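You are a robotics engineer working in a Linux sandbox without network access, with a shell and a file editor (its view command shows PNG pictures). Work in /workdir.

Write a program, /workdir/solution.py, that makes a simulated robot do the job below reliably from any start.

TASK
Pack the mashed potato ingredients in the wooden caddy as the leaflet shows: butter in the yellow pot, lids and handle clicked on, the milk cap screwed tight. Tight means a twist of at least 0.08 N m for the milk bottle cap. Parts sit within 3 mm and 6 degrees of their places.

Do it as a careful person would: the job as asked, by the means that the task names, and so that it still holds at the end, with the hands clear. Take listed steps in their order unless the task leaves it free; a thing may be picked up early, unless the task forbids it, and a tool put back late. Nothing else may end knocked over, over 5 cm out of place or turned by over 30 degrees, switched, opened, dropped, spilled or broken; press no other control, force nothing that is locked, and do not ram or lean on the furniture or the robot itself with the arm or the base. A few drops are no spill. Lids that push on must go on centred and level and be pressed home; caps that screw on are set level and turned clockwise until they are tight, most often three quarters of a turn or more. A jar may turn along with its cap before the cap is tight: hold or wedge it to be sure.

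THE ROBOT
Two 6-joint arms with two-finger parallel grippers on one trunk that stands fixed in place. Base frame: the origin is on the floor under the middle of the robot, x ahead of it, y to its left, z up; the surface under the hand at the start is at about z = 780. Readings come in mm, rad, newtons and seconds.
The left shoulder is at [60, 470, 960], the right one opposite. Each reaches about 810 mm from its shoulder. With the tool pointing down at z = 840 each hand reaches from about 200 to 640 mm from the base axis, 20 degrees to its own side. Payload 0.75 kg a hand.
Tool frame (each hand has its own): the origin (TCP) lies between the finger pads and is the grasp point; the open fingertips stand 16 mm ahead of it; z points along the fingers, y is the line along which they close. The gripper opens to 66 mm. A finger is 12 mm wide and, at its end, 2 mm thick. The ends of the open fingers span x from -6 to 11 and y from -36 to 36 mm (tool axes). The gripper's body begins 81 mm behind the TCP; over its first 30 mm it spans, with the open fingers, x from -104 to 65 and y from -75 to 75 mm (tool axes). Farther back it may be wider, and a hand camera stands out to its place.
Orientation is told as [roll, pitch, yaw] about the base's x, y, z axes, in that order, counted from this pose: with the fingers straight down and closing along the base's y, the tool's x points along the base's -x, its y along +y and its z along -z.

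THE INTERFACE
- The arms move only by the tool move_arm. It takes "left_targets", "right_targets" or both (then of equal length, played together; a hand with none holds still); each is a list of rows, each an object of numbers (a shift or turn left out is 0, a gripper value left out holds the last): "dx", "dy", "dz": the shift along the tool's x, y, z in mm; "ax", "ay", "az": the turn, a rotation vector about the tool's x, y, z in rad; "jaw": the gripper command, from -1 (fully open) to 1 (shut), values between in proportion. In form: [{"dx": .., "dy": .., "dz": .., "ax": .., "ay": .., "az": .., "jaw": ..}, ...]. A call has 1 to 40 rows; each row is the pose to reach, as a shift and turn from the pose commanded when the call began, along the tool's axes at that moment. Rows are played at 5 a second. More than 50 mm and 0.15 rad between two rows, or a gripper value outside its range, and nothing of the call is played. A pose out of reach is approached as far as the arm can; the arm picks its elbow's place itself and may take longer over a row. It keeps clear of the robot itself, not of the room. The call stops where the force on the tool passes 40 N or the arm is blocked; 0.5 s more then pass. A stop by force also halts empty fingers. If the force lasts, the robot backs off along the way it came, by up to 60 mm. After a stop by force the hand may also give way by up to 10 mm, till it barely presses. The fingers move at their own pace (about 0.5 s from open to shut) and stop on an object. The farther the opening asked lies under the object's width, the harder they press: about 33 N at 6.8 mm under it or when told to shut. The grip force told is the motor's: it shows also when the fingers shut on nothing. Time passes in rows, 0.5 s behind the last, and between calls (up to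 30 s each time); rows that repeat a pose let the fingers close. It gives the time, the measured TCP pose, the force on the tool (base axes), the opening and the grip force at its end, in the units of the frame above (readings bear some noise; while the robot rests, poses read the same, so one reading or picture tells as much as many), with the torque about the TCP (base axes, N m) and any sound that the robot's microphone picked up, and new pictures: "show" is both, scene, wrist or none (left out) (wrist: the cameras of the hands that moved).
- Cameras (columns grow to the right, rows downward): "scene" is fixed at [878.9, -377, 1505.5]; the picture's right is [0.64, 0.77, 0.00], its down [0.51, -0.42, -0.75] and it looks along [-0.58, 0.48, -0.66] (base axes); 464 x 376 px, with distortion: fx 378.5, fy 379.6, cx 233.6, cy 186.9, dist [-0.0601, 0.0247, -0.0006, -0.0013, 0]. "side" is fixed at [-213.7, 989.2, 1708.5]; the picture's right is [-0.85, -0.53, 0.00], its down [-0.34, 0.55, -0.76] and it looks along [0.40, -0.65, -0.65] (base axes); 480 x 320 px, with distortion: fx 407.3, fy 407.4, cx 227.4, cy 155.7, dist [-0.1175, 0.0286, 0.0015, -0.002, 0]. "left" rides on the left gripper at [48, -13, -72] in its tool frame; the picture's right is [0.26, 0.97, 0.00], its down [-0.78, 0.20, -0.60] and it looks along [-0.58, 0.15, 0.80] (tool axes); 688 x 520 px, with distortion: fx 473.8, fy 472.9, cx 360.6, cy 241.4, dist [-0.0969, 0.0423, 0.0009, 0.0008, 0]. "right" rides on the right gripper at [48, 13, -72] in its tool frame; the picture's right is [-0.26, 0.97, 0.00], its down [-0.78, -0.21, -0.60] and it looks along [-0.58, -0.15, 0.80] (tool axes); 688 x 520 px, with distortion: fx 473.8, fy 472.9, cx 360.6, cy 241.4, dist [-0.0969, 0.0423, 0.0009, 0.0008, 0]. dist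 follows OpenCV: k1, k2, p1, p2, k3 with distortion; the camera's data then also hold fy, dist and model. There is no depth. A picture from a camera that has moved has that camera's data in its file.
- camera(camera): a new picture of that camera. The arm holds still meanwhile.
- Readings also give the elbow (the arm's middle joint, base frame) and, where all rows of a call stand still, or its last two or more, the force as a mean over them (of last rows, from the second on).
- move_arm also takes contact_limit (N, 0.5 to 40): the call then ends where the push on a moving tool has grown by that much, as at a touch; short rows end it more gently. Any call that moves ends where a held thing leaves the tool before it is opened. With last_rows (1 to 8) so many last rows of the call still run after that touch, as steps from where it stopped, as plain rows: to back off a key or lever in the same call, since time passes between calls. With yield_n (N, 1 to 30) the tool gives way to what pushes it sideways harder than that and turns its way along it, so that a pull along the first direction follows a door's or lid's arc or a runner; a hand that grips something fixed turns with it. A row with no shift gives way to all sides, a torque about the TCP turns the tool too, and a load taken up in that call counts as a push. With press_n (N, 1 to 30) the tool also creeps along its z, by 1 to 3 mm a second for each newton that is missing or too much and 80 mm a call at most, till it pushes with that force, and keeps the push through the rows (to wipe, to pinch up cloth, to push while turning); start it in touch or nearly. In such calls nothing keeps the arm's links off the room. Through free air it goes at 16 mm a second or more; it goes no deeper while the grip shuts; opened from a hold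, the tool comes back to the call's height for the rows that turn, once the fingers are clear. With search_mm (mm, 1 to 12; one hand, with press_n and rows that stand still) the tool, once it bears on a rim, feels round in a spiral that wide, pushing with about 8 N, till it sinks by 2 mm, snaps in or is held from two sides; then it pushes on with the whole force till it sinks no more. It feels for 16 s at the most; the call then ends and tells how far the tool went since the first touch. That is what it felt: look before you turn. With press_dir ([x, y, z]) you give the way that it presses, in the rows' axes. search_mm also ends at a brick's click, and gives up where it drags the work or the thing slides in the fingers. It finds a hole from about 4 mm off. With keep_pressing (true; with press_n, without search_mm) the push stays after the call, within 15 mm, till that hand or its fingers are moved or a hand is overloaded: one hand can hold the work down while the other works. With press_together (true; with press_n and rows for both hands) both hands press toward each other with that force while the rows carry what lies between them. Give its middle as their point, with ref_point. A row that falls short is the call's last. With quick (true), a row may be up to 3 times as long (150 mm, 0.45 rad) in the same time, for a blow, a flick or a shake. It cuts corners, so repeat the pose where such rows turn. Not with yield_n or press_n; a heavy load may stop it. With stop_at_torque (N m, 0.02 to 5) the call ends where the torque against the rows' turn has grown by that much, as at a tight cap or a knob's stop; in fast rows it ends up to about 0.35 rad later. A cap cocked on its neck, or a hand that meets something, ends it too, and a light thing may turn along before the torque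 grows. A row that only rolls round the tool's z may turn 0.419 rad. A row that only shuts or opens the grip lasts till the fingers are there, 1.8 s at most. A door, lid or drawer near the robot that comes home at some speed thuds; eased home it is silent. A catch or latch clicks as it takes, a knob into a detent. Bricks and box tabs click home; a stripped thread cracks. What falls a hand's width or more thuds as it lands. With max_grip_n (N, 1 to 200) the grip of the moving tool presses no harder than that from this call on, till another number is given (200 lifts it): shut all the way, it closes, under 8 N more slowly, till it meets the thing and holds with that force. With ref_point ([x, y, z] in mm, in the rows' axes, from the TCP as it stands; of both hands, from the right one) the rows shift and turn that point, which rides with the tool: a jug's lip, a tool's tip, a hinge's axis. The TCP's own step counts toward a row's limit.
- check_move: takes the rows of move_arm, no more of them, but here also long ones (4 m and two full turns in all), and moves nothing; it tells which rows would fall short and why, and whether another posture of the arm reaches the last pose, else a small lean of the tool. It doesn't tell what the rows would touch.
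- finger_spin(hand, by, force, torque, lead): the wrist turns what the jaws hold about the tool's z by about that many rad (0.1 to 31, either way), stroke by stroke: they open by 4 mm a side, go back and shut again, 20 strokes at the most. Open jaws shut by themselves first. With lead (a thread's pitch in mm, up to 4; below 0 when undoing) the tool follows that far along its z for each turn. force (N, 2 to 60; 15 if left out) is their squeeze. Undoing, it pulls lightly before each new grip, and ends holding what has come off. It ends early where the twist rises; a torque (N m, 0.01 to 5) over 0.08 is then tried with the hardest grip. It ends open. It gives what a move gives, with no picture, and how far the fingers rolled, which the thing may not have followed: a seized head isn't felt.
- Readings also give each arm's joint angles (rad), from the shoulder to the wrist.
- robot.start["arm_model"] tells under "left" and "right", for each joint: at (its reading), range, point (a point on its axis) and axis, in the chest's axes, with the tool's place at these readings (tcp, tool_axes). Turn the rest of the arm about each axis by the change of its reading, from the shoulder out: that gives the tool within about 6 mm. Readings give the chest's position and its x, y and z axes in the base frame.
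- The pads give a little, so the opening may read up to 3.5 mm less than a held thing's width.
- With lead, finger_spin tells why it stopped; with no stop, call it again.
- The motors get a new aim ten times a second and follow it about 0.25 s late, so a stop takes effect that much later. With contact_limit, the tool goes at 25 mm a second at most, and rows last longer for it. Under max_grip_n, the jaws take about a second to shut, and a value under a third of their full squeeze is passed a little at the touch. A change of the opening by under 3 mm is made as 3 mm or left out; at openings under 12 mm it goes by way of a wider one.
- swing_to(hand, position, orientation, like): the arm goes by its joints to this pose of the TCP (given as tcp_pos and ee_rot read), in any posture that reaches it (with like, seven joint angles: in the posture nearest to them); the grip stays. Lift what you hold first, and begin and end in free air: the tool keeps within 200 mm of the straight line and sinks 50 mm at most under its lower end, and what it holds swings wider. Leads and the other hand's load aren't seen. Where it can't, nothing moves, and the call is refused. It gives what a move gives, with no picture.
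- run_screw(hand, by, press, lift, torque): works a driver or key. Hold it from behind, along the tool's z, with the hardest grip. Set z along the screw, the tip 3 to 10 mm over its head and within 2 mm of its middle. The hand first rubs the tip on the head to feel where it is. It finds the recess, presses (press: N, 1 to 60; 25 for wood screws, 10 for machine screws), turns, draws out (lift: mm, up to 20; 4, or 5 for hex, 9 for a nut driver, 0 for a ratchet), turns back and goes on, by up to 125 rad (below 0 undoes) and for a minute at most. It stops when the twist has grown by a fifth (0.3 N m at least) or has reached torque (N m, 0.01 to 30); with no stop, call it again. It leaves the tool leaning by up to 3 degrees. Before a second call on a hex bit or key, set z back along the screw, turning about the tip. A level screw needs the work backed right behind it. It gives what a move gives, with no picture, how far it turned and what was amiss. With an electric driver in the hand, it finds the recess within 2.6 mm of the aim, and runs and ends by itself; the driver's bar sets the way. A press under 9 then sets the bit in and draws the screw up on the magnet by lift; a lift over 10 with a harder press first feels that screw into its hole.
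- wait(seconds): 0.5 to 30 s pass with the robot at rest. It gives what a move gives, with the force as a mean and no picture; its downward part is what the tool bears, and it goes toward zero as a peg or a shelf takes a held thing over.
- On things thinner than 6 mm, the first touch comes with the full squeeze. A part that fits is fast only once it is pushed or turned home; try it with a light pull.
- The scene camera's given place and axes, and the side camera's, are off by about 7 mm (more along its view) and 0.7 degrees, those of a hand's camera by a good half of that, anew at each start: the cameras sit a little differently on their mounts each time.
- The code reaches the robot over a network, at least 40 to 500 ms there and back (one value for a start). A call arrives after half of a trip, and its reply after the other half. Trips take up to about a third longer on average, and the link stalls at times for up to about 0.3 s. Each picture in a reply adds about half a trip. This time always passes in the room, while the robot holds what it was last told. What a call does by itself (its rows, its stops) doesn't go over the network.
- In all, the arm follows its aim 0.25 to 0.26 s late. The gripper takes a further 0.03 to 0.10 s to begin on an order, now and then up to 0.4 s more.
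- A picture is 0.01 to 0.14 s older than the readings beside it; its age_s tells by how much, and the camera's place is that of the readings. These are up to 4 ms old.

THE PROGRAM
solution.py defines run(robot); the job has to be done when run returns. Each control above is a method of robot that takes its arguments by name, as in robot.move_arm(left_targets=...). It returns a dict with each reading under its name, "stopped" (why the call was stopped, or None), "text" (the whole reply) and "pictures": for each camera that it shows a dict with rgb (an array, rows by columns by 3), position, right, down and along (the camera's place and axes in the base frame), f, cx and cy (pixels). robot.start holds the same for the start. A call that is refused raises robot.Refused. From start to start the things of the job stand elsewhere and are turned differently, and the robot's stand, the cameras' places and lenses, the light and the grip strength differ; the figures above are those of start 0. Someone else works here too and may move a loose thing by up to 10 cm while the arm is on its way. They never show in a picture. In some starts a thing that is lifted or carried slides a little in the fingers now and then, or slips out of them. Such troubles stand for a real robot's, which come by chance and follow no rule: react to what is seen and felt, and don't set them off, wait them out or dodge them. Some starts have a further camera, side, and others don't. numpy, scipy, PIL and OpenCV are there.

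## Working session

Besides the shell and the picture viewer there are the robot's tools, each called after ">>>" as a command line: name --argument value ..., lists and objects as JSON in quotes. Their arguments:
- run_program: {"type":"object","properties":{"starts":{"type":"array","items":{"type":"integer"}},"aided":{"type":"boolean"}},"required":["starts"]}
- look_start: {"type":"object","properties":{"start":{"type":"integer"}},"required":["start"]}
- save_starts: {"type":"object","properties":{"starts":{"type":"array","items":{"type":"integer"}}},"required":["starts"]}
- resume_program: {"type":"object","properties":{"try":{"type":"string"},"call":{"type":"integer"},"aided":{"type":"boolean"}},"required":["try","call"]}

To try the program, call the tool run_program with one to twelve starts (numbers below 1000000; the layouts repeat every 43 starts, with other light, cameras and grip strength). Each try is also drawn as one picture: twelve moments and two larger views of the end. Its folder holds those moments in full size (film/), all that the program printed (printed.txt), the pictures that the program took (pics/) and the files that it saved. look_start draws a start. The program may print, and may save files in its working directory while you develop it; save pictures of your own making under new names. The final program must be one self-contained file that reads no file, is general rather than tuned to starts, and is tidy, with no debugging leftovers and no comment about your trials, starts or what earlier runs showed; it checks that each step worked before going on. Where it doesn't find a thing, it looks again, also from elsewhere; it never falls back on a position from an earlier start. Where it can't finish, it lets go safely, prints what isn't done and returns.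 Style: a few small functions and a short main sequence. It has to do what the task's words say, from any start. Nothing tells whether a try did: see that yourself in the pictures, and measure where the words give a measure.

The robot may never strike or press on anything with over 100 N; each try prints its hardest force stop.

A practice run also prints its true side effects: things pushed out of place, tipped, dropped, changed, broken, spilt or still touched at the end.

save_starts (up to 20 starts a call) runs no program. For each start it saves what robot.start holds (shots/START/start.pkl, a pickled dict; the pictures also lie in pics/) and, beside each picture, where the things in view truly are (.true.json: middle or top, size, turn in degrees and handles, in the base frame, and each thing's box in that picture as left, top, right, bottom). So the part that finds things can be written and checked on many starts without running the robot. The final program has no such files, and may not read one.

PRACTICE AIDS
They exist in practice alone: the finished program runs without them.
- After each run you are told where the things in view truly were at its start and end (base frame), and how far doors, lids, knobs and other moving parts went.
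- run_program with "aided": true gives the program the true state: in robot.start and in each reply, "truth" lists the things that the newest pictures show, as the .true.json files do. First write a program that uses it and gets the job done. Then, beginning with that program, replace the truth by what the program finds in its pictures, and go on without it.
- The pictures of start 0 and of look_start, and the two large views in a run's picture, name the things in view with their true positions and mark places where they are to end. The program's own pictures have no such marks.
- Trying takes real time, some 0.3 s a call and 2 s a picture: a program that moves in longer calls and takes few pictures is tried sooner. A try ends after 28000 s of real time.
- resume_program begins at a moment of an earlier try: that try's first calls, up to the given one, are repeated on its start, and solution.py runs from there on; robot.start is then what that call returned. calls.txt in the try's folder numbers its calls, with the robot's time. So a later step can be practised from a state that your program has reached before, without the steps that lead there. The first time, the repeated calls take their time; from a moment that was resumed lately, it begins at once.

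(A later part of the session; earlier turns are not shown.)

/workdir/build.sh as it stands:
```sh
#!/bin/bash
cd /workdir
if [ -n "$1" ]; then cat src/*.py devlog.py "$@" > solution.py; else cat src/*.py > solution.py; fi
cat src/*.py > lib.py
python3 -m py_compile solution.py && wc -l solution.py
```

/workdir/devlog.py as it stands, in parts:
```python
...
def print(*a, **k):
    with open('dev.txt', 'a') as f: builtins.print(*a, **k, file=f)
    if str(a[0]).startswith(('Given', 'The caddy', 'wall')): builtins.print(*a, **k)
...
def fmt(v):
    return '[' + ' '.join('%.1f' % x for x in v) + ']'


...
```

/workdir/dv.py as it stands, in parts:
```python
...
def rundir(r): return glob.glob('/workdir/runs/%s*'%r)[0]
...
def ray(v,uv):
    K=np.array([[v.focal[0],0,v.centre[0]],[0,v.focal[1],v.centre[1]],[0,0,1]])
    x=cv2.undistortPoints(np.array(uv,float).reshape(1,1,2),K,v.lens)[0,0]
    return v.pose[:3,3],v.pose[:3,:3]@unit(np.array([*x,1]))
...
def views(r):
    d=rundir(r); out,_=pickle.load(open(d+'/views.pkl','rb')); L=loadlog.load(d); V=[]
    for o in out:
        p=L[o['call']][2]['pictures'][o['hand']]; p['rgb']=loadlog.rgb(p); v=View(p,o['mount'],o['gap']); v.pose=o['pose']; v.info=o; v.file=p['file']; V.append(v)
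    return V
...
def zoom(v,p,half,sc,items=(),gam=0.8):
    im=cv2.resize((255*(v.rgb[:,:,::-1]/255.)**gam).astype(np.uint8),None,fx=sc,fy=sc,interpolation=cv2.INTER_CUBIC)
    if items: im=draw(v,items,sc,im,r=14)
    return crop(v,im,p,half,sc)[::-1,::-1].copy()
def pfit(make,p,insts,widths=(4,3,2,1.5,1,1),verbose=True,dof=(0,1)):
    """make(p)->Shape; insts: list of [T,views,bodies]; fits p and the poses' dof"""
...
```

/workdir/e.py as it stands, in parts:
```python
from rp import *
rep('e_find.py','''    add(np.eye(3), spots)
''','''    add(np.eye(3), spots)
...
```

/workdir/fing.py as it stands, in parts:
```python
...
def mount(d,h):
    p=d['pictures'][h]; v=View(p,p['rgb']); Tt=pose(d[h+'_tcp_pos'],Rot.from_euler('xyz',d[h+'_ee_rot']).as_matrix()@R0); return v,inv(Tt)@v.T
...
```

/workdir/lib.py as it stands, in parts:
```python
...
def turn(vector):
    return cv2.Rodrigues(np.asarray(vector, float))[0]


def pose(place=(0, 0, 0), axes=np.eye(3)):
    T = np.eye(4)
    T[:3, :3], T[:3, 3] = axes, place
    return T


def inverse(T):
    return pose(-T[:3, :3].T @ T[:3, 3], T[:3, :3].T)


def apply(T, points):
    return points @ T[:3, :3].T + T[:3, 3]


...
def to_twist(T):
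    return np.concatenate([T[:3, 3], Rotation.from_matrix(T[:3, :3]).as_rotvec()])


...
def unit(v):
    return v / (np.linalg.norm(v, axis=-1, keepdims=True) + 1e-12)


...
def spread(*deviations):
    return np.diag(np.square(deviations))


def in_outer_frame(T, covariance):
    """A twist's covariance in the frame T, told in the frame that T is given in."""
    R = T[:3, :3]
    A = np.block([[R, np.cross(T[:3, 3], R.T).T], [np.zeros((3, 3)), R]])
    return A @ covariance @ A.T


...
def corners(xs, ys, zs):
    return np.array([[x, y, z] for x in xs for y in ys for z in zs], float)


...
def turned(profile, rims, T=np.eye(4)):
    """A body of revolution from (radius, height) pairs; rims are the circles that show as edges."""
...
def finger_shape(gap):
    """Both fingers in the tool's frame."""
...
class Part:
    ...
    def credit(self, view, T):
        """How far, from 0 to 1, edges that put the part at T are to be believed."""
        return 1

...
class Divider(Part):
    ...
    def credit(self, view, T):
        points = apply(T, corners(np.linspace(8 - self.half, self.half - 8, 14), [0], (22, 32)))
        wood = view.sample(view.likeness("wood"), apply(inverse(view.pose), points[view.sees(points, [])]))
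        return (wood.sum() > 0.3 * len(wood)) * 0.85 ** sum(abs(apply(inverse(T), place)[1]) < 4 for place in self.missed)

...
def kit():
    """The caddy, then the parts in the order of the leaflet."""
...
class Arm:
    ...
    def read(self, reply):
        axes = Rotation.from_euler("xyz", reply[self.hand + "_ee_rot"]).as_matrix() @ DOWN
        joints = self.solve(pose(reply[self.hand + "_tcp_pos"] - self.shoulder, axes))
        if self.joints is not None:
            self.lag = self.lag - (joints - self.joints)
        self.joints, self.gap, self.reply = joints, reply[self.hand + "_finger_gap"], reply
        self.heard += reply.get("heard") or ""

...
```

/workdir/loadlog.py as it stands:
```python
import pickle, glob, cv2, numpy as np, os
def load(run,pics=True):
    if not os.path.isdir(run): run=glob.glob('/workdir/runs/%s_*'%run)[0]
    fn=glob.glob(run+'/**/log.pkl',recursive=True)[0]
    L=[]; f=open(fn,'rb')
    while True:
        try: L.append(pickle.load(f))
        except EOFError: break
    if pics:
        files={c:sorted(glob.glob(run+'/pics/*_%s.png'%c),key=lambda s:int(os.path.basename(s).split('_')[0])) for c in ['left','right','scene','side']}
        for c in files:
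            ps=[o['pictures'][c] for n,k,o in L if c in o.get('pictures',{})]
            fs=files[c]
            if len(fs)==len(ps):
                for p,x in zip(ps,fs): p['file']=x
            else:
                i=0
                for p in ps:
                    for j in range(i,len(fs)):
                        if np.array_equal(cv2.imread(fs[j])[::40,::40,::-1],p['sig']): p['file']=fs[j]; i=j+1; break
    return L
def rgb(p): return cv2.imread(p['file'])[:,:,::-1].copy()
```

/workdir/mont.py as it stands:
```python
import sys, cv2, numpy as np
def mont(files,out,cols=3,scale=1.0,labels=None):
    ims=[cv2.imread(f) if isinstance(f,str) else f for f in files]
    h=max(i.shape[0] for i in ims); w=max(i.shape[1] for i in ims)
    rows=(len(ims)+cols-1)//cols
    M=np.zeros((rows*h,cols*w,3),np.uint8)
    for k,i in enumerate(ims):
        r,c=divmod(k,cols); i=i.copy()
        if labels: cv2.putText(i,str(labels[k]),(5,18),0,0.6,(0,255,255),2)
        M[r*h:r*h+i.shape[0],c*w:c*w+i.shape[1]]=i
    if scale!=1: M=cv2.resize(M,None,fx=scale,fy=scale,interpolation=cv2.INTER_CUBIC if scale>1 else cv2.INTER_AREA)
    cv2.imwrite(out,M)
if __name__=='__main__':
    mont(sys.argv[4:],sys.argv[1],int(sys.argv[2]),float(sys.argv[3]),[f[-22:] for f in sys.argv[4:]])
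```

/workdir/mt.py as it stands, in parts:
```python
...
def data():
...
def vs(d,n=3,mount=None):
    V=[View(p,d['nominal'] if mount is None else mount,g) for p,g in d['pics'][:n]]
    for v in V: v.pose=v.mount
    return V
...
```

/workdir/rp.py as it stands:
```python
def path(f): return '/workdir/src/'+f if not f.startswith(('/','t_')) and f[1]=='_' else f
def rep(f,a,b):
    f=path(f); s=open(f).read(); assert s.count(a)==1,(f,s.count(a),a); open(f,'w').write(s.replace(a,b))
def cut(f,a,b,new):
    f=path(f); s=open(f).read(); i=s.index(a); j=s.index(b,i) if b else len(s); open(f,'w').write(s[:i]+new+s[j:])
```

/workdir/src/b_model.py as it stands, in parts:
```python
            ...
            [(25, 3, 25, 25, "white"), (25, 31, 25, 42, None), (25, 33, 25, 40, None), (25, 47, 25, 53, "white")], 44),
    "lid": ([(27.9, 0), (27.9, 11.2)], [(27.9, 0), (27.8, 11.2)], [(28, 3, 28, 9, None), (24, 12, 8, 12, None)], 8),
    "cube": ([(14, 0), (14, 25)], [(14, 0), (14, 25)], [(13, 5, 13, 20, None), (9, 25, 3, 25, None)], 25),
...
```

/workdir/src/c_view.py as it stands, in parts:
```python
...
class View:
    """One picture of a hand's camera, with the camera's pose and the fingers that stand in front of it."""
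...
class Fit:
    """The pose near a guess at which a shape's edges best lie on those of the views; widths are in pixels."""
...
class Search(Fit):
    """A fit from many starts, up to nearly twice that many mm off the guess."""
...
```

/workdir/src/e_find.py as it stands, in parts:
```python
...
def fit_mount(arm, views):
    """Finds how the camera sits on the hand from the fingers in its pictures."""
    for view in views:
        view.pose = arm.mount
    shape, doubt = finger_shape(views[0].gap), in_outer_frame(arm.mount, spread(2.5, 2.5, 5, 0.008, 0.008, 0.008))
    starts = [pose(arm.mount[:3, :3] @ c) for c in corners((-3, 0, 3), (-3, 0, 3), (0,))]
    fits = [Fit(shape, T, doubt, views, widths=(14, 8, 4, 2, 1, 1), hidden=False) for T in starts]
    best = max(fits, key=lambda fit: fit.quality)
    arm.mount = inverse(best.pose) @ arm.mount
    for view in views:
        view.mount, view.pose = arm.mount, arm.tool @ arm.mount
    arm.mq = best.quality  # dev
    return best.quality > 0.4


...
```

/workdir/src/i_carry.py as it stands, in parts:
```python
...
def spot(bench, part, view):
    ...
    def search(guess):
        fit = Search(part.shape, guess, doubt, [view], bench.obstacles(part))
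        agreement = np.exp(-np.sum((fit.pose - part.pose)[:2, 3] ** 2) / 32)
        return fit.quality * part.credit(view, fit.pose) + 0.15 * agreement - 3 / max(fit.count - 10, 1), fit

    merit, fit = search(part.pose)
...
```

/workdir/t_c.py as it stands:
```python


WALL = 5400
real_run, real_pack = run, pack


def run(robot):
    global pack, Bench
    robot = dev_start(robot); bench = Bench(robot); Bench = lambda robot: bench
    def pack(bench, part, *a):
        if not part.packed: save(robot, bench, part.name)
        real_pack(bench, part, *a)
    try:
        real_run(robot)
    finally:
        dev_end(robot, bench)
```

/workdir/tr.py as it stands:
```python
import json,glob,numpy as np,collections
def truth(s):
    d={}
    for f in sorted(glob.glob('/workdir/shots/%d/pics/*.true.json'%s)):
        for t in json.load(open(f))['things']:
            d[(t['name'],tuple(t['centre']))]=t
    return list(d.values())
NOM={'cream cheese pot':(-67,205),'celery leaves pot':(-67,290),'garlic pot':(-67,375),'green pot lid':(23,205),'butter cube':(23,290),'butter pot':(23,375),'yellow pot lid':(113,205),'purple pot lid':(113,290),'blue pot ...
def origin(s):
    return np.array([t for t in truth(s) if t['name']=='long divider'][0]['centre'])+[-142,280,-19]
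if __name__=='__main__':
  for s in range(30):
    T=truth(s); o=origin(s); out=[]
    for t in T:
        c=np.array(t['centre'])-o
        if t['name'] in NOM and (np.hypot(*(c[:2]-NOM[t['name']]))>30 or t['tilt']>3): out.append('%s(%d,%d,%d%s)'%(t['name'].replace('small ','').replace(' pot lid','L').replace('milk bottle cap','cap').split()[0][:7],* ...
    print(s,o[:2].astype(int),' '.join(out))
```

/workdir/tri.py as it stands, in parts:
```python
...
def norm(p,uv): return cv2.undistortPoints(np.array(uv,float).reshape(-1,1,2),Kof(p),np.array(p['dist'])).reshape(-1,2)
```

```bash
cd /workdir && cat > mt3.py <<'EOF'
from mt import *
from multiprocessing import Pool
import time
D=data()
def f(key):
    d=D[key]; V=vs(d); M=d['nominal']; shape=finger_shape(V[0].gap)
    doubt=in_outer_frame(M, spread(3, 3, 5, 0.004, 0.004, 0.004)); t=time.time()
    fits=[Fit(shape,np.eye(4),doubt,V,widths=(30,4,2,1,1),start=pose(M[:3,:3]@c),hidden=False,tries=300) for c in corners((-5,0,5),(-5,0,5),(-6,6))]
    new=max(fits,key=lambda f:f.quality); t2=time.time()
    n=sum(np.linalg.norm(f.pose[:3,3]-new.pose[:3,3])<0.7 for f in fits)
    second=max([f.quality for f in fits if np.linalg.norm(f.pose[:3,3]-new.pose[:3,3])>2],default=0)
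    tw=lambda f: np.round(to_twist(inverse(M)@inverse(f.pose)@M)*[1,1,1,57.3,57.3,57.3],1)
    return '%-14s new %.2f (n%d, 2nd %.2f) %s  t %.1f'%(key,new.quality,n,second,tw(new),t2-t)
with Pool(2) as p:
    for l in p.imap(f,list(D)): print(l)
EOF
OMP_NUM_THREADS=1 OPENBLAS_NUM_THREADS=1 python3 mt3.py
```

```text
(1, 'left')    new 0.93 (n13, 2nd 0.66) [-1.   4.1  2.9 -0.2 -0.3  0.2]  t 3.5
(1, 'right')   new 0.92 (n17, 2nd 0.72) [ 0.6 -2.1 -1.4 -0.3 -0.4 -0. ]  t 3.1
(15, 'left')   new 0.89 (n17, 2nd 0.43) [ 0.9  0.4 -3.3 -0.   0.3 -0. ]  t 2.6
(15, 'right')  new 0.90 (n13, 2nd 0.67) [ 0.6 -3.3  1.7  0.4  0.2 -0.2]  t 2.8
(21, 'left')   new 0.92 (n16, 2nd 0.47) [ 1.2  0.6  3.8 -0.3  0.3 -0.2]  t 2.8
(21, 'right')  new 0.89 (n18, 2nd 0.00) [-0.6 -3.1  2.7  0.1 -0.   0.1]  t 2.9
(22, 'left')   new 0.94 (n13, 2nd 0.74) [-3.4 -0.4  3.4  0.1 -0.3 -0.6]  t 2.7
(22, 'right')  new 0.89 (n11, 2nd 0.69) [ 2.8  2.   7.3 -0.   0.  -0.4]  t 2.6
(27, 'left')   new 0.92 (n16, 2nd 0.68) [-0.3 -1.8 -4.7  0.2  0.1  0.3]  t 2.1
(27, 'right')  new 0.88 (n12, 2nd 0.78) [ 3.2 -0.8 -0.4 -0.1 -0.3 -0.2]  t 2.3
(4, 'left')    new 0.90 (n15, 2nd 0.34) [ 0.3  3.5  3.2 -0.1  0.1 -0.3]  t 2.3
(4, 'right')   new 0.89 (n17, 2nd 0.69) [-0.4  0.3 -3.4 -0.  -0.2  0. ]  t 2.5
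(46, 'left')   new 0.88 (n7, 2nd 0.58) [ 2.1  6.9  7.4 -0.2  0.3  0. ]  t 2.9
(46, 'right')  new 0.90 (n13, 2nd 0.67) [-4.7  2.4 -2.7 -0.2 -0.   0.5]  t 2.5
(52, 'left')   new 0.88 (n15, 2nd 0.62) [ 1.6 -0.  -0.2  0.2  0.2  0. ]  t 2.8
(52, 'right')  new 0.91 (n12, 2nd 0.70) [-0.2 -7.6 -2.5 -0.2 -0.2 -0.2]  t 2.5
(56, 'left')   new 0.90 (n18, 2nd 0.00) [-0.1  1.1 -0.6  0.3  0.4  0.2]  t 3.0
(56, 'right')  new 0.94 (n16, 2nd 0.65) [-3.1 -0.7 -0.2 -0.  -0.1 -0.3]  t 2.5
(10, 'left')   new 0.92 (n16, 2nd 0.58) [ 0.6  3.  -2.9 -0.   0.1 -0.1]  t 2.5
(10, 'right')  new 0.93 (n12, 2nd 0.70) [-3.8 -0.1 -1.7  0.4 -0.4 -0.1]  t 2.7
(11, 'left')   new 0.91 (n9, 2nd 0.78) [-7.2  1.8 -0.5  0.1  0.   0.3]  t 2.7
(11, 'right')  new 0.80 (n17, 2nd 0.61) [ 0.8  0.  -0.4  0.1 -0.1  0. ]  t 3.0
(12, 'left')   new 0.87 (n15, 2nd 0.57) [-0.1  2.8  3.2  0.3  0.4  0.2]  t 2.8
(12, 'right')  new 0.80 (n14, 2nd 0.63) [-1.6 -2.7 -6.5  0.   0.3  0.1]  t 4.4
(17, 'left')   new 0.91 (n11, 2nd 0.51) [ 4.4 -2.3  5.3 -0.1  0.3 -0.1]  t 2.4
(17, 'right')  new 0.88 (n12, 2nd 0.57) [-2.5  1.4  6.  -0.  -0.3 -0.2]  t 2.8
(19, 'left')   new 0.95 (n15, 2nd 0.68) [-0.1 -1.   6.8 -0.2  0.2 -0.3]  t 2.6
(19, 'right')  new 0.89 (n12, 2nd 0.77) [ 3.  -0.5 -1.4  0.   0.2  0.3]  t 5.0
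(2, 'left')    new 0.93 (n12, 2nd 0.65) [-1.6 -5.   0.9 -0.4  0.2  0. ]  t 2.4
(2, 'right')   new 0.93 (n13, 2nd 0.83) [ -3.5   2.9 -10.7  -0.1  -0.2   0.4]  t 2.4
(5, 'left')    new 0.88 (n17, 2nd 0.44) [-0.9 -2.4  0.5  0.1  0.4  0.1]  t 2.6
(5, 'right')   new 0.93 (n16, 2nd 0.66) [-2.2  2.  -3.2  0.2  0.2 -0.3]  t 3.9
(7, 'left')    new 0.92 (n14, 2nd 0.59) [ 2.1 -0.5  3.   0.1  0.4  0.1]  t 2.4
(7, 'right')   new 0.90 (n17, 2nd 0.61) [-1.4  0.2  1.   0.1  0.2  0.1]  t 2.6
(8, 'left')    new 0.84 (n10, 2nd 0.76) [-5.6  0.2  2.2  0.1 -0.1 -0.4]  t 2.6
(8, 'right')   new 0.88 (n17, 2nd 0.69) [ 0.  -1.  -3.  -0.   0.2  0. ]  t 2.5
(95, 'left')   new 0.88 (n15, 2nd 0.64) [ 1.2  0.3  3.8 -0.1  0.4  0.5]  t 2.9
(95, 'right')  new 0.91 (n11, 2nd 0.82) [ 4.3 -1.4 -3.3 -0.2 -0.2  0.2]  t 3.1
(23, 'left')   new 0.90 (n13, 2nd 0.62) [ 2.6  2.3 -0.8 -0.4  0.1  0.4]  t 2.6
(23, 'right')  new 0.90 (n10, 2nd 0.61) [-5.6  2.   3.4 -0.1 -0.4  0.2]  t 2.6
(24, 'left')   new 0.87 (n15, 2nd 0.61) [ 0.5 -2.1 -2.   0.1 -0.2 -0.2]  t 2.7
(24, 'right')  new 0.94 (n14, 2nd 0.72) [-0.7 -0.8 -9.5 -0.2  0.1 -0.4]  t 2.3
(26, 'left')   new 0.92 (n15, 2nd 0.68) [-2.2  0.1  1.7 -0.1 -0.   0.2]  t 4.0
(26, 'right')  new 0.87 (n17, 2nd 0.65) [-0.2 -1.1 -1.3  0.2  0.2  0.2]  t 2.4
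(28, 'left')   new 0.89 (n15, 2nd 0.66) [-2.3  0.9  0.9  0.3  0.3  0.4]  t 3.0
(28, 'right')  new 0.89 (n13, 2nd 0.61) [-1.8  1.   4.7 -0.5  0.   0.2]  t 2.7
(29, 'left')   new 0.91 (n12, 2nd 0.78) [ -0.1   3.6 -11.4  -0.    0.4  -0.2]  t 2.7
(29, 'right')  new 0.93 (n14, 2nd 0.80) [ 1.2  1.   3.4 -0.1 -0.2  0.3]  t 3.0
(68, 'left')   new 0.90 (n15, 2nd 0.77) [-2.1  0.6  1.1  0.3  0.2 -0. ]  t 2.4
(68, 'right')  new 0.90 (n13, 2nd 0.59) [-2.6 -5.1 -4.1  0.3  0.   0.2]  t 2.6
```

```bash
cd /workdir && python3 - <<'EOF'
from rp import *
rep('e_find.py','''in_outer_frame(arm.mount, spread(2.5, 2.5, 5, 0.008, 0.008, 0.008))
    starts = [pose(arm.mount[:3, :3] @ c) for c in corners((-3, 0, 3), (-3, 0, 3), (0,))]
    fits = [Fit(shape, T, doubt, views, widths=(14, 8, 4, 2, 1, 1), hidden=False) for T in starts]
''','''in_outer_frame(arm.mount, spread(3, 3, 5, 0.004, 0.004, 0.004))
    starts = [pose(arm.mount[:3, :3] @ by) for by in corners((-5, 0, 5), (-5, 0, 5), (-9, 0, 9))]
    fits = [Fit(shape, np.eye(4), doubt, views, (), (30, 4, 2, 1, 1), T, hidden=False, tries=300) for T in starts]
''')
rep('e_find.py','''    arm.mq = best.quality  # dev
    return best.quality > 0.4''','''    print('mount', arm.hand, '%.2f' % best.quality, fmt(arm.mount[:3, 3]))  # dev
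    return best.quality > 0.6''')
rep('i_carry.py','''        return fit.quality * part.credit(view, fit.pose) + 0.15 * agreement - 3 / max(fit.count - 10, 1), fit
''','''        expected = 0.15 * agreement - 0.1 * part.packed * (1 - agreement)
        return fit.quality * part.credit(view, fit.pose) + expected - 3 / max(fit.count - 10, 1), fit
''')
EOF
cat > acc.py <<'EOF'
import glob,re,sys,numpy as np
P={'yellow lid':(37,0),'green lid':(-37,0),'blue lid':(37,74),'purple lid':(-37,74),'milk cap':(37,-74)}
A=[];B=[]
for f in sorted(sum((glob.glob('runs/%s_*/dev.txt'%r) for r in sys.argv[1:]),[])):
    T=open(f).read(); s=f.split('/')[1].ljust(13)
    for k,p in P.items():
        t=re.findall(r'off %s \[([^\]]*)\]\n    TRUE %s \[([^\]]*)\]'%(k,k),T)
        if t:
            seen,true=(np.array(x.split(),float)[:2] for x in t[-1]); true=true-p; s+=' %d (%4.1f %4.1f|%4.1f %4.1f)%s'%(len(t),*seen,*true,'*' if np.hypot(*true)>2.7 else ' '); A.append(true); B.append(true-seen)
    print(s)
print(np.mean(A,0),np.std(A,0),np.mean(B,0),np.std(B,0))
EOF
python3 acc.py 041 042 043
```

```text
041_start1    3 (-1.5 -0.5| 0.0 -1.6)  3 (-0.1 -0.5| 1.0 -2.4)  3 (-0.0  0.6| 1.3 -1.7)  3 (-1.0  0.6| 1.3 -1.4)  3 ( 0.8  2.0| 0.7  1.3) 
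041_start15   5 (-1.1  2.2| 0.0  0.4)  4 (-0.5  1.5| 1.0 -0.4)  3 (-0.9  0.3| 0.3 -0.6)  3 (-0.5  1.7| 1.3 -0.4)  3 ( 0.4  0.7| 0.7  0.3) 
041_start21   3 (-0.8  1.0| 1.0  0.3)  3 (-0.7  0.6| 1.0 -0.4)  3 ( 0.5  0.4| 2.3 -0.7)  3 (-0.6  1.2| 1.3 -0.4)  4 ( 0.5  0.4| 0.7 -0.7) 
041_start22   3 (-0.3  0.4| 1.0 -0.7)  3 (-1.8  0.8| 0.0 -0.4)  3 (-0.4  1.4| 1.3 -0.7)  4 (-0.1 -0.7| 1.2 -2.4)  3 ( 0.5 -0.2|-0.3 -1.7) 
041_start27   3 (-0.8  0.6| 0.0  0.3)  3 (-1.4  0.2| 0.0 -1.3)  3 (-1.1  1.1|-0.6  1.3)  3 (-0.5  1.6| 0.4  0.8)  4 (-0.1  1.1|-0.4  1.2) 
041_start4    3 ( 1.1 -0.6| 0.0  0.0)  3 (-1.9  0.7| 0.0 -1.0)  3 (-0.2  1.2| 1.0  0.0)  3 (-0.9  1.0| 1.0 -1.0)  4 ( 0.7  0.4| 2.0  0.0) 
041_start46   4 (-1.0  0.5| 1.0  0.3)  3 (-0.8  0.4| 1.0 -1.4)  3 (-1.4  0.8| 1.3 -0.7)  3 (-1.6  1.9| 0.3 -0.3)  3 (-0.5  1.1|-0.3  0.3) 
041_start52  
041_start56   3 (-0.0  0.7| 1.0  0.3)  3 (-0.9  1.8| 1.0 -1.4)  3 (-0.4  1.4| 0.3  0.4)  3 (-1.9  1.0| 0.3 -1.3)  3 (-0.5 -0.6|-0.3 -0.7) 
042_start10   1 (-0.3 -0.5| 0.0 -0.6)  1 (-0.6 -0.9| 0.0 -1.4)  1 ( 0.1 -0.9| 0.3 -0.6)  1 (-0.8  0.6|-0.7 -0.3)  2 (-1.2 -1.2|-1.3 -1.6) 
042_start11  
042_start12   3 (-0.8  0.5| 0.0 -0.6)  3 (-0.8 -0.1| 0.0 -1.4)  3 ( 0.2  0.0| 1.3 -0.7)  3 (-1.0  1.8| 0.3 -0.3)  3 ( 0.3  0.2|-0.3 -0.7) 
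042_start17   2 ( 0.7  0.8| 1.0  0.7)  2 (-0.2  0.4| 2.0  0.2)  3 ( 0.3  0.3| 2.6 -1.3)* 2 (-0.7  0.3| 1.5 -0.7)  2 ( 1.0 -0.4| 0.4 -1.4) 
042_start19  
042_start2    4 (-0.5 -1.8| 1.0 -2.0)  3 (-0.9 -0.3| 0.0 -2.0)  3 (-1.2  0.5| 0.0  0.0)  3 (-0.5  0.9| 0.0 -1.0)  3 (-0.7 -1.2| 0.0 -1.0) 
042_start5    3 ( 0.6  0.2| 1.0 -0.7)  3 (-1.0  0.3| 1.0 -1.4)  3 (-1.4  1.4| 0.3 -0.6)  3 (-0.9  1.2| 0.3 -0.3)  4 ( 0.7 -0.2| 0.7 -0.7) 
042_start7    3 ( 0.1  1.3| 1.0 -0.7)  3 (-0.3  0.8| 1.0 -0.4)  3 (-0.8  1.3| 1.3  0.3)  3 (-0.9  0.7| 1.3 -1.4)  5 ( 0.9  0.6| 0.7 -0.7) 
042_start8    3 ( 0.0 -0.2| 2.0 -1.0)  3 (-1.7  0.8| 1.0  0.0)  3 ( 0.4  1.3| 2.0  0.0)  3 (-1.2  1.4| 1.0  0.0)  3 ( 1.9 -0.6| 2.0 -1.0) 
042_start95   3 ( 0.7  0.2| 0.0  0.4)  3 (-1.1  0.9| 0.0 -0.4)  3 (-1.1 -0.2|-0.7 -0.6)  3 (-0.9  0.1| 0.3 -1.3)  3 ( 1.9 -0.6| 1.7 -0.7) 
043_start10   3 (-0.8  0.1| 0.0 -1.0)  4 (-0.3 -0.5| 1.0 -2.0)  3 (-0.5  0.3| 1.0  0.0)  3 (-0.3  0.1| 1.0 -2.0)  4 ( 0.1 -0.1| 1.0  0.0) 
043_start11   6 ( 1.9  1.5| 3.0  0.3)* 4 ( 1.5  0.6| 3.0 -0.4)* 3 (-0.9 -0.0| 1.3 -1.7)  7 ( 1.4  1.1| 4.3 -0.4)* 3 ( 0.3 -0.8|-0.3 -1.7) 
043_start17   4 (-0.3 -0.0| 1.9 -2.0)* 3 (-1.7 -0.1|-0.1 -1.1)  3 (-1.1  0.4| 1.9 -0.9)  3 (-0.3  1.3| 2.8 -0.1)* 3 (-1.1  0.2|-0.8  0.0) 
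043_start19   3 ( 0.8 -0.7| 0.0 -1.0)  3 (-0.6  0.7| 1.0 -2.0)  3 ( 0.3  1.5| 1.0  0.0)  4 (-0.1 -1.3| 1.0 -4.0)* 3 ( 0.5 -0.1| 1.0 -1.0) 
043_start23   3 (-0.3 -0.7| 1.0 -0.7)  3 (-0.7 -0.2| 1.0 -1.4)  3 ( 0.0  1.3| 2.3  0.3)  3 (-0.1  1.4| 2.3  0.6)  3 ( 0.3 -1.2|-0.3 -1.7) 
043_start24   3 ( 0.8 -0.3| 0.0 -0.6)  3 (-0.8  0.3| 1.0 -1.4)  3 (-1.3  0.6| 0.3 -0.6)  3 (-2.0  0.9|-0.7 -0.3)  3 ( 1.7  0.4| 1.7  0.3) 
043_start26   3 (-0.7 -0.3| 1.0 -0.7)  4 (-0.6  0.3| 1.0 -1.4)  3 (-0.5  0.6| 0.3 -0.6)  3 (-1.2  0.8| 0.3 -1.3)  4 (-0.0  0.8| 1.7  1.3) 
043_start28   3 (-1.4  0.4| 1.0  0.0)  3 (-1.4 -0.1| 1.0 -1.0)  3 (-1.2  1.0| 1.0 -1.0)  3 (-0.7  0.0| 1.0 -2.0)  3 ( 0.3  0.4| 1.0  0.0) 
043_start29   1 (-1.4 -0.4| 0.0 -0.6)  1 (-0.7 -0.1| 0.0 -0.4)  1 (-0.3  0.1| 0.3  0.4) 
043_start68   3 (-1.6  0.4| 0.0 -1.0)  3 (-1.1 -0.4| 0.0 -3.0)* 4 ( 0.9  0.9| 2.0 -1.0)  3 (-1.5  1.0| 0.0 -1.0)  11 ( 2.3 -0.6| 3.0 -1.0)*
[ 0.78359375 -0.68125   ] [0.89989386 0.86057303] [ 1.15703125 -1.0828125 ] [0.89710329 0.7656808 ]
```

```bash
cd /workdir && cat off.py sp.py | head -70; python3 - <<'EOF'
from dv import *
L=loadlog.load(rundir('043_start19'),False)
for t in [o for n,k,o in L if o.get('truth')][-1]['truth']: print(t)
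EOF
tail -30 runs/043_start19/printed.txt | cut -c1-600
```

```text
"""offline bench at a given call of a run (parts from the last checkpoint before it)"""
from dv import *
import re
def bench_at(r,call):
    d=rundir(r); L=loadlog.load(d,False)
    f=max((f for f in glob.glob(d+'/ck_*') if int(re.findall(r'(\d+)\.pkl',f)[0])<=call),key=lambda f:int(re.findall(r'(\d+)\.pkl',f)[0]))
    st=pickle.load(open(f,'rb'))
    class R: start=st['start']; Refused=Exception
    b=Bench(R)
    for p,T in zip(b.parts,st['parts']): p.pose=T
    for a,dd in zip(b.arms,st['arms']):
        vars(a).update(dd); a.held=None; a.read(L[call][2]); a.view.mount=a.mount
    b.caddy.pose,packed,_=st['extra']
    for p,k in zip(b.parts,packed): p.packed=k
    b.views=pickle.load(open(d+'/views.pkl','rb'))[0]; b.L=L
    return b
"""sp.py RUN call part : replay spot"""
from off import *
import sys
def view_at(r,call):
    d=rundir(r); out,_=pickle.load(open(d+'/views.pkl','rb')); L=loadlog.load(d)
    o=[o for o in out if o['call']>=call][0]
    p=L[o['call']][2]['pictures'][o['hand']]; p['rgb']=loadlog.rgb(p); v=View(p,o['mount'],o['gap']); v.pose=o['pose']; return v,o
if __name__=='__main__':
    r='041_start52'; b=bench_at(r,94); v,o=view_at(r,94); part=b.parts[0]
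    T=o['items'][0][1]
    # recover guess
    for x,y in ((-102,75),(-102,50),(-102,100)):
        G=pose([x,y,0],turn(np.pi/2*Z))
        print(x,y,np.round((T-G)[:3,3],1))
    G=pose([-102,75,0],turn(np.pi/2*Z))
    doubt = part.rest_doubt(G, 3) + spread(0, 0, 1.5, 0, 0, 0)
    fit=Search(part.shape,G,doubt,[v],b.obstacles(part))
    print(fit.quality,fit.count,np.round((fit.pose-G)[:3,3],1), np.round(to_twist(inverse(G)@fit.pose)*[1,1,1,57,57,57],1))
    ims=[draw(v,[(part.shape,G,(255,0,255))],1,r=12)[::-1,::-1].copy(),draw(v,[(part.shape,fit.pose,(255,0,255))],1,r=12)[::-1,::-1].copy()]
    mont(ims,'v/a.png',2,1,['guess','fit'])
{'name': 'long divider', 'centre': [415.0, -46.0, 817.0], 'size': [216.0, 5.0, 38.0], 'yaw': -90.0, 'tilt': 0, 'foot_top_z': [798.0, 836.0]}
{'name': 'short divider', 'centre': [416.0, -84.0, 817.0], 'size': [142.0, 5.0, 38.0], 'yaw': -180.0, 'tilt': 0, 'foot_top_z': [798.0, 836.0]}
{'name': 'short divider', 'centre': [415.0, -10.0, 817.0], 'size': [142.0, 5.0, 38.0], 'yaw': -180.0, 'tilt': 0, 'foot_top_z': [798.0, 836.0]}
{'name': 'garlic pot', 'centre': [379.0, 24.0, 826.0], 'size': [50.0, 50.0, 56.0], 'yaw': 129.0, 'tilt': 0, 'foot_top_z': [798.0, 854.0]}
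{'name': 'celery leaves pot', 'centre': [379.0, -48.0, 826.0], 'size': [50.0, 50.0, 56.0], 'yaw': -124.0, 'tilt': 0, 'foot_top_z': [798.0, 854.0]}
{'name': 'cream cheese pot', 'centre': [453.0, 28.0, 826.0], 'size': [50.0, 50.0, 56.0], 'yaw': -83.0, 'tilt': 0, 'foot_top_z': [798.0, 854.0]}
{'name': 'butter pot', 'centre': [452.0, -47.0, 826.0], 'size': [50.0, 50.0, 56.0], 'yaw': -47.0, 'tilt': 0, 'foot_top_z': [798.0, 854.0]}
{'name': 'butter cube', 'centre': [451.0, -43.0, 826.0], 'size': [25.0, 25.0, 25.0], 'yaw': -149.0, 'tilt': 0, 'foot_top_z': [814.0, 839.0]}
{'name': 'small milk bottle', 'centre': [453.0, -121.0, 843.0], 'size': [48.0, 48.0, 91.0], 'yaw': 54.0, 'tilt': 0, 'foot_top_z': [798.0, 889.0]}
{'name': 'salt shaker', 'centre': [379.0, -105.0, 829.0], 'size': [28.0, 28.0, 63.0], 'yaw': -9.0, 'tilt': 0, 'foot_top_z': [798.0, 861.0]}
{'name': 'pepper shaker', 'centre': [380.0, -139.0, 829.0], 'size': [28.0, 28.0, 63.0], 'yaw': -115.0, 'tilt': 0, 'foot_top_z': [798.0, 861.0]}
{'name': 'purple pot lid', 'centre': [379.0, 24.0, 853.0], 'size': [56.0, 56.0, 13.0], 'yaw': -124.0, 'tilt': 0, 'foot_top_z': [846.0, 859.0]}
{'name': 'green pot lid', 'centre': [379.0, -48.0, 853.0], 'size': [56.0, 56.0, 13.0], 'yaw': -101.0, 'tilt': 0, 'foot_top_z': [846.0, 859.0]}
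{'name': 'blue pot lid', 'centre': [453.0, 28.0, 853.0], 'size': [56.0, 56.0, 13.0], 'yaw': -112.0, 'tilt': 0, 'foot_top_z': [846.0, 859.0]}
{'name': 'yellow pot lid', 'centre': [452.0, -47.0, 853.0], 'size': [56.0, 56.0, 13.0], 'yaw': -129.0, 'tilt': 0, 'foot_top_z': [846.0, 859.0]}
{'name': 'milk bottle cap', 'centre': [453.0, -121.0, 885.0], 'size': [35.0, 35.0, 15.0], 'yaw': -142.0, 'tilt': 0, 'foot_top_z': [878.0, 893.0]}
The caddy is packed.
wall 3574 waited 3146 cpu 169 MB 310 calls 770
```

```bash
cd /workdir && cat > bi.py <<'EOF'
from dv import *
import sys,os
TN={'yellow lid':'yellow pot lid','green lid':'green pot lid','blue lid':'blue pot lid','purple lid':'purple pot lid','milk cap':'milk bottle cap','yellow pot':'butter pot','green pot':'celery leaves pot','blue pot':'cream cheese pot','purple pot':'garlic pot','milk bottle':'small milk bottle'}
def caddy_truth(T):
    L=[t for t in T if t['name']=='long divider']; S=[t for t in T if t['name']=='short divider']
    if len(L)!=1 or len(S)!=2 or any(t['foot_top_z'][0]!=798 for t in L+S): return None
    a=np.radians(np.mean([(L[0]['yaw']+180)%180-90]+[(t['yaw']+90)%180-90 for t in S]))
    c=np.mean([t['centre'][:2] for t in L+S],0)
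    return pose([*c,792],turn(a*Z))
def collect(runs):
    R=[]
    for d in sorted(sum((glob.glob('runs/%s_*'%r) for r in runs),[])):
        if not os.path.exists(d+'/views.pkl'): continue
        out,arms=pickle.load(open(d+'/views.pkl','rb')); L=loadlog.load(d,False)
        for o in out:
            names=[n for n,T in o['items']]
            if o['held'] or 'caddy' not in names or names[-1] not in TN: continue
            T=L[o['call']][2].get('truth',[]); C=None
            for k in range(o['call'],len(L)):
                C=caddy_truth(L[k][2].get('truth',[]))
                if C is not None or k>o['call']+0: break
            t=[t for t in T if t['name']==TN[names[-1]]]
            if C is None or not t: continue
            c=[T for n,T in o['items'] if n=='caddy'][-1]
            seen=(inverse(c)@o['items'][-1][1])[:3,3]; eye=apply(inverse(c),o['pose'][:3,3])
            true=apply(inverse(C),np.array([*t[0]['centre'][:2],t[0]['foot_top_z'][0]]))
            R.append(dict(run=d[5:],call=o['call'],name=names[-1],hand=o['hand'],seen=seen,true=true,eye=eye,caddy=c))
    return R
if __name__=='__main__':
    R=collect(sys.argv[1:]); pickle.dump(R,open('bi.pkl','wb'))
    for kind in ('lid','cap','pot','bottle'):
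      for near in (True,False):
        S=[r for r in R if r['name'].endswith(kind) and (np.linalg.norm(r['eye']-r['seen'])<170)==near and np.abs(r['seen']-r['true']).max()<8]
        if not S: continue
        E=np.array([r['seen']-r['true'] for r in S])
        z={'lid':54,'cap':86,'pot':6,'bottle':6}[kind]; h={'lid':8,'cap':8,'pot':45,'bottle':60}[kind]
        F=np.array([(lambda ray: r['seen']-ray*(r['seen'][2]-z)/ray[2])(r['seen']+h*Z-r['eye'])-r['true'] for r in S])
        along=np.array([e[:2]@unit((r['seen']-r['eye'])[:2]) for e,r in zip(E,S)]); along2=np.array([e[:2]@unit((r['seen']-r['eye'])[:2]) for e,r in zip(F,S)])
        print(kind,'near' if near else 'far',len(S),'err',E.mean(0),E.std(0),'along %.2f'%along.mean(),'| ray-corrected',F.mean(0)[:2],F.std(0)[:2],'along %.2f'%along2.mean())
EOF
python3 bi.py 041 042 043
```

```text
lid near 148 err [-0.43  0.32  1.82] [0.62 0.86 0.65] along -0.70 | ray-corrected [ 0.34 -0.2 ] [0.55 0.72] along 0.37
lid far 187 err [-0.94  1.09  2.74] [0.68 0.63 1.04] along -1.44 | ray-corrected [-0.05  0.13] [0.56 0.58] along -0.12
cap near 58 err [ 0.09  0.12 -0.36] [0.52 0.43 0.45] along 0.02 | ray-corrected [-0.    0.21] [0.42 0.45] along -0.17
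cap far 48 err [ 0.24  0.23 -0.52] [0.54 0.42 0.48] along 0.32 | ray-corrected [0.05 0.03] [0.46 0.32] along 0.05
pot near 116 err [-0.16  0.15  0.86] [0.43 0.38 0.36] along -0.23 | ray-corrected [ 0.26 -0.14] [0.43 0.38] along 0.29
pot far 6 err [0.2  0.08 1.07] [0.6  0.27 0.36] along 0.07 | ray-corrected [ 0.54 -0.19] [0.53 0.27] along 0.50
bottle far 25 err [-0.02 -0.11  0.42] [0.62 0.44 0.34] along -0.10 | ray-corrected [0.12 0.02] [0.6  0.45] along 0.10
```

```bash
cd /workdir && cat > bi2.py <<'EOF'
from dv import *
import sys
R=pickle.load(open('bi.pkl','rb')); K={p.name:p for p in kit()}
from functools import lru_cache
@lru_cache(3)
def ld(run):
    d='runs/'+run; return pickle.load(open(d+'/views.pkl','rb'))[0],loadlog.load(d)
def V(r):
    out,L=ld(r['run']); o=[o for o in out if o['call']==r['call']][0]
    p=L[o['call']][2]['pictures'][o['hand']]; p['rgb']=loadlog.rgb(p); v=View(p,o['mount'],o['gap']); v.pose=inverse(r['caddy'])@o['pose']; return v
if __name__=='__main__':
  kind=sys.argv[1]
  S=[r for r in R if r['name'].endswith(kind) and np.abs(r['seen']-r['true']).max()<8]
  for near in (True,False):
    T=[r for r in S if (np.linalg.norm(r['eye']-r['seen'])<170)==near][::4][:30]
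    insts=[[pose([*r['true'][:2],54]),[V(r)],[]] for r in T]
    make=lambda p: turned([(p['rf'],p['zf']),(p['rt'],p['zt'])],[(p['rf'],p['zf']),(p['rt'],p['zt'])])
    p=pfit(make,dict(rf=27.9,zf=0,rt=27.8,zt=11.2),insts)
    E=np.array([it[0][:3,3]-r['true'] for it,r in zip(insts,T)]); print(E.mean(0),E.std(0))
    ims=[zoom(it[1][0],it[0][:3,3]+6*Z,330,2 if near else 4,[(make(p),it[0])]) for it in insts[:2]]
    if near: I=ims
  mont(I+ims,'v/a.png',2,1,None)
EOF
python3 bi2.py lid
```

```text
rf=28.1(0.1) zf=0.8(0.3) rt=28.1(0.1) zt=11.9(0.2) q=0.65
[-0.07  0.16 -0.07] [0.32 0.34 0.25]
rf=28.4(0.1) zf=0.4(0.9) rt=28.2(0.1) zt=12.0(0.8) q=0.72
[-0.24  0.37 -0.03] [0.46 0.46 0.18]
```

View /workdir/v/a.png

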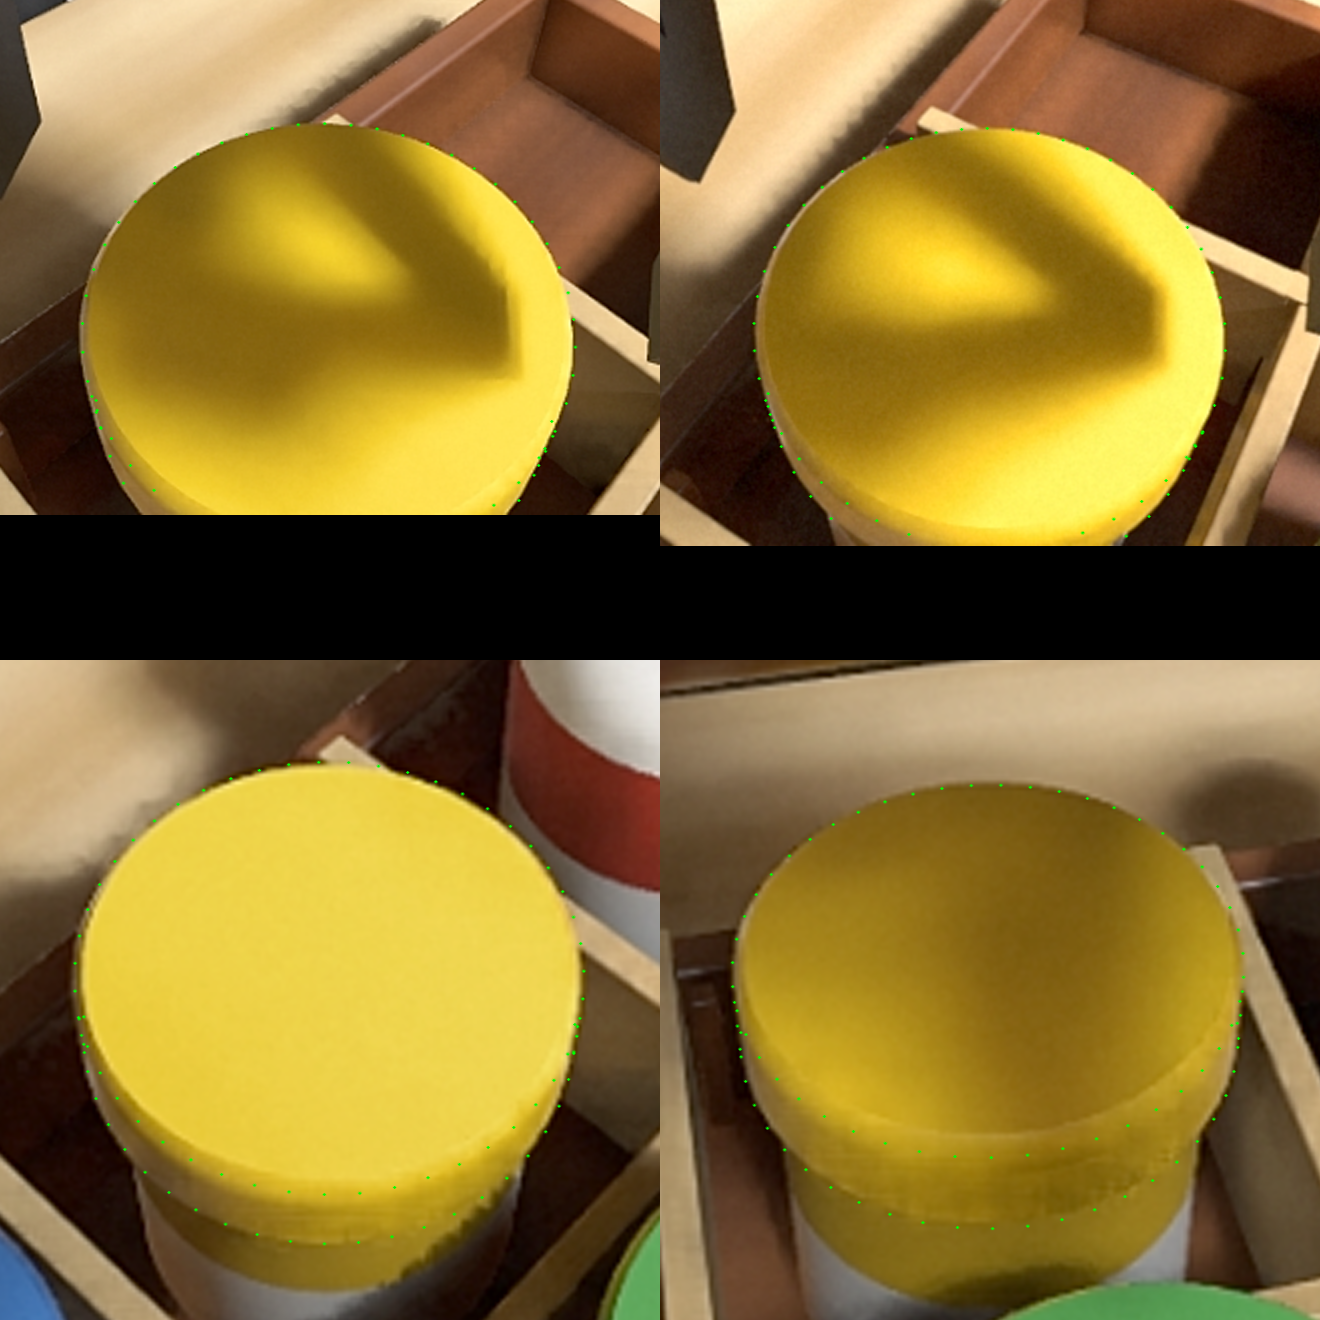

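```bash
cd /workdir && python3 - <<'EOF'
from rp import *
rep('b_model.py','''"lid": ([(27.9, 0), (27.9, 11.2)], [(27.9, 0), (27.8, 11.2)],''','''"lid": ([(28.2, 0), (28.2, 11.9)], [(28.2, 0.6), (28.15, 11.9)],''')
EOF
./build.sh t_c.py; cat > bi3.py <<'EOF'
from bi2 import *
S=[r for r in R if r['name'].endswith('lid') and np.abs(r['seen']-r['true']).max()<8]
for near in (True,False):
    T=[r for r in S if (np.linalg.norm(r['eye']-r['seen'])<170)==near][1::2]; E=[];Q=[]
    for r in T:
        p=K[r['name']]; G=pose([*r['seen'][:2],54]); v=V(r)
        for zs in (0.78,0.25):
            f=Search(p.shape,G,spread(3,3,zs,.006,.006,.3),[v],[]); E.append([*(f.pose[:3,3]-r['true']),f.quality])
    E=np.array(E).reshape(-1,2,4)
    for k in (0,1): print(near,k,len(E),E[:,k].mean(0),E[:,k].std(0),np.hypot(*E[:,k,:2].T).max())
EOF
python3 bi3.py
```

```text
2074 solution.py
True 0 74 [-0.08  0.09  0.16  0.86] [0.51 0.55 0.44 0.12] 3.3892158037130247
True 1 74 [-0.1   0.09  0.    0.84] [0.43 0.46 0.25 0.12] 1.4782889141032292
False 0 93 [-0.45  0.39  0.21  0.71] [0.53 0.6  0.4  0.08] 1.8801792843960232
False 1 93 [-0.39  0.3   0.01  0.7 ] [0.53 0.6  0.16 0.07] 1.7543608059517941
```

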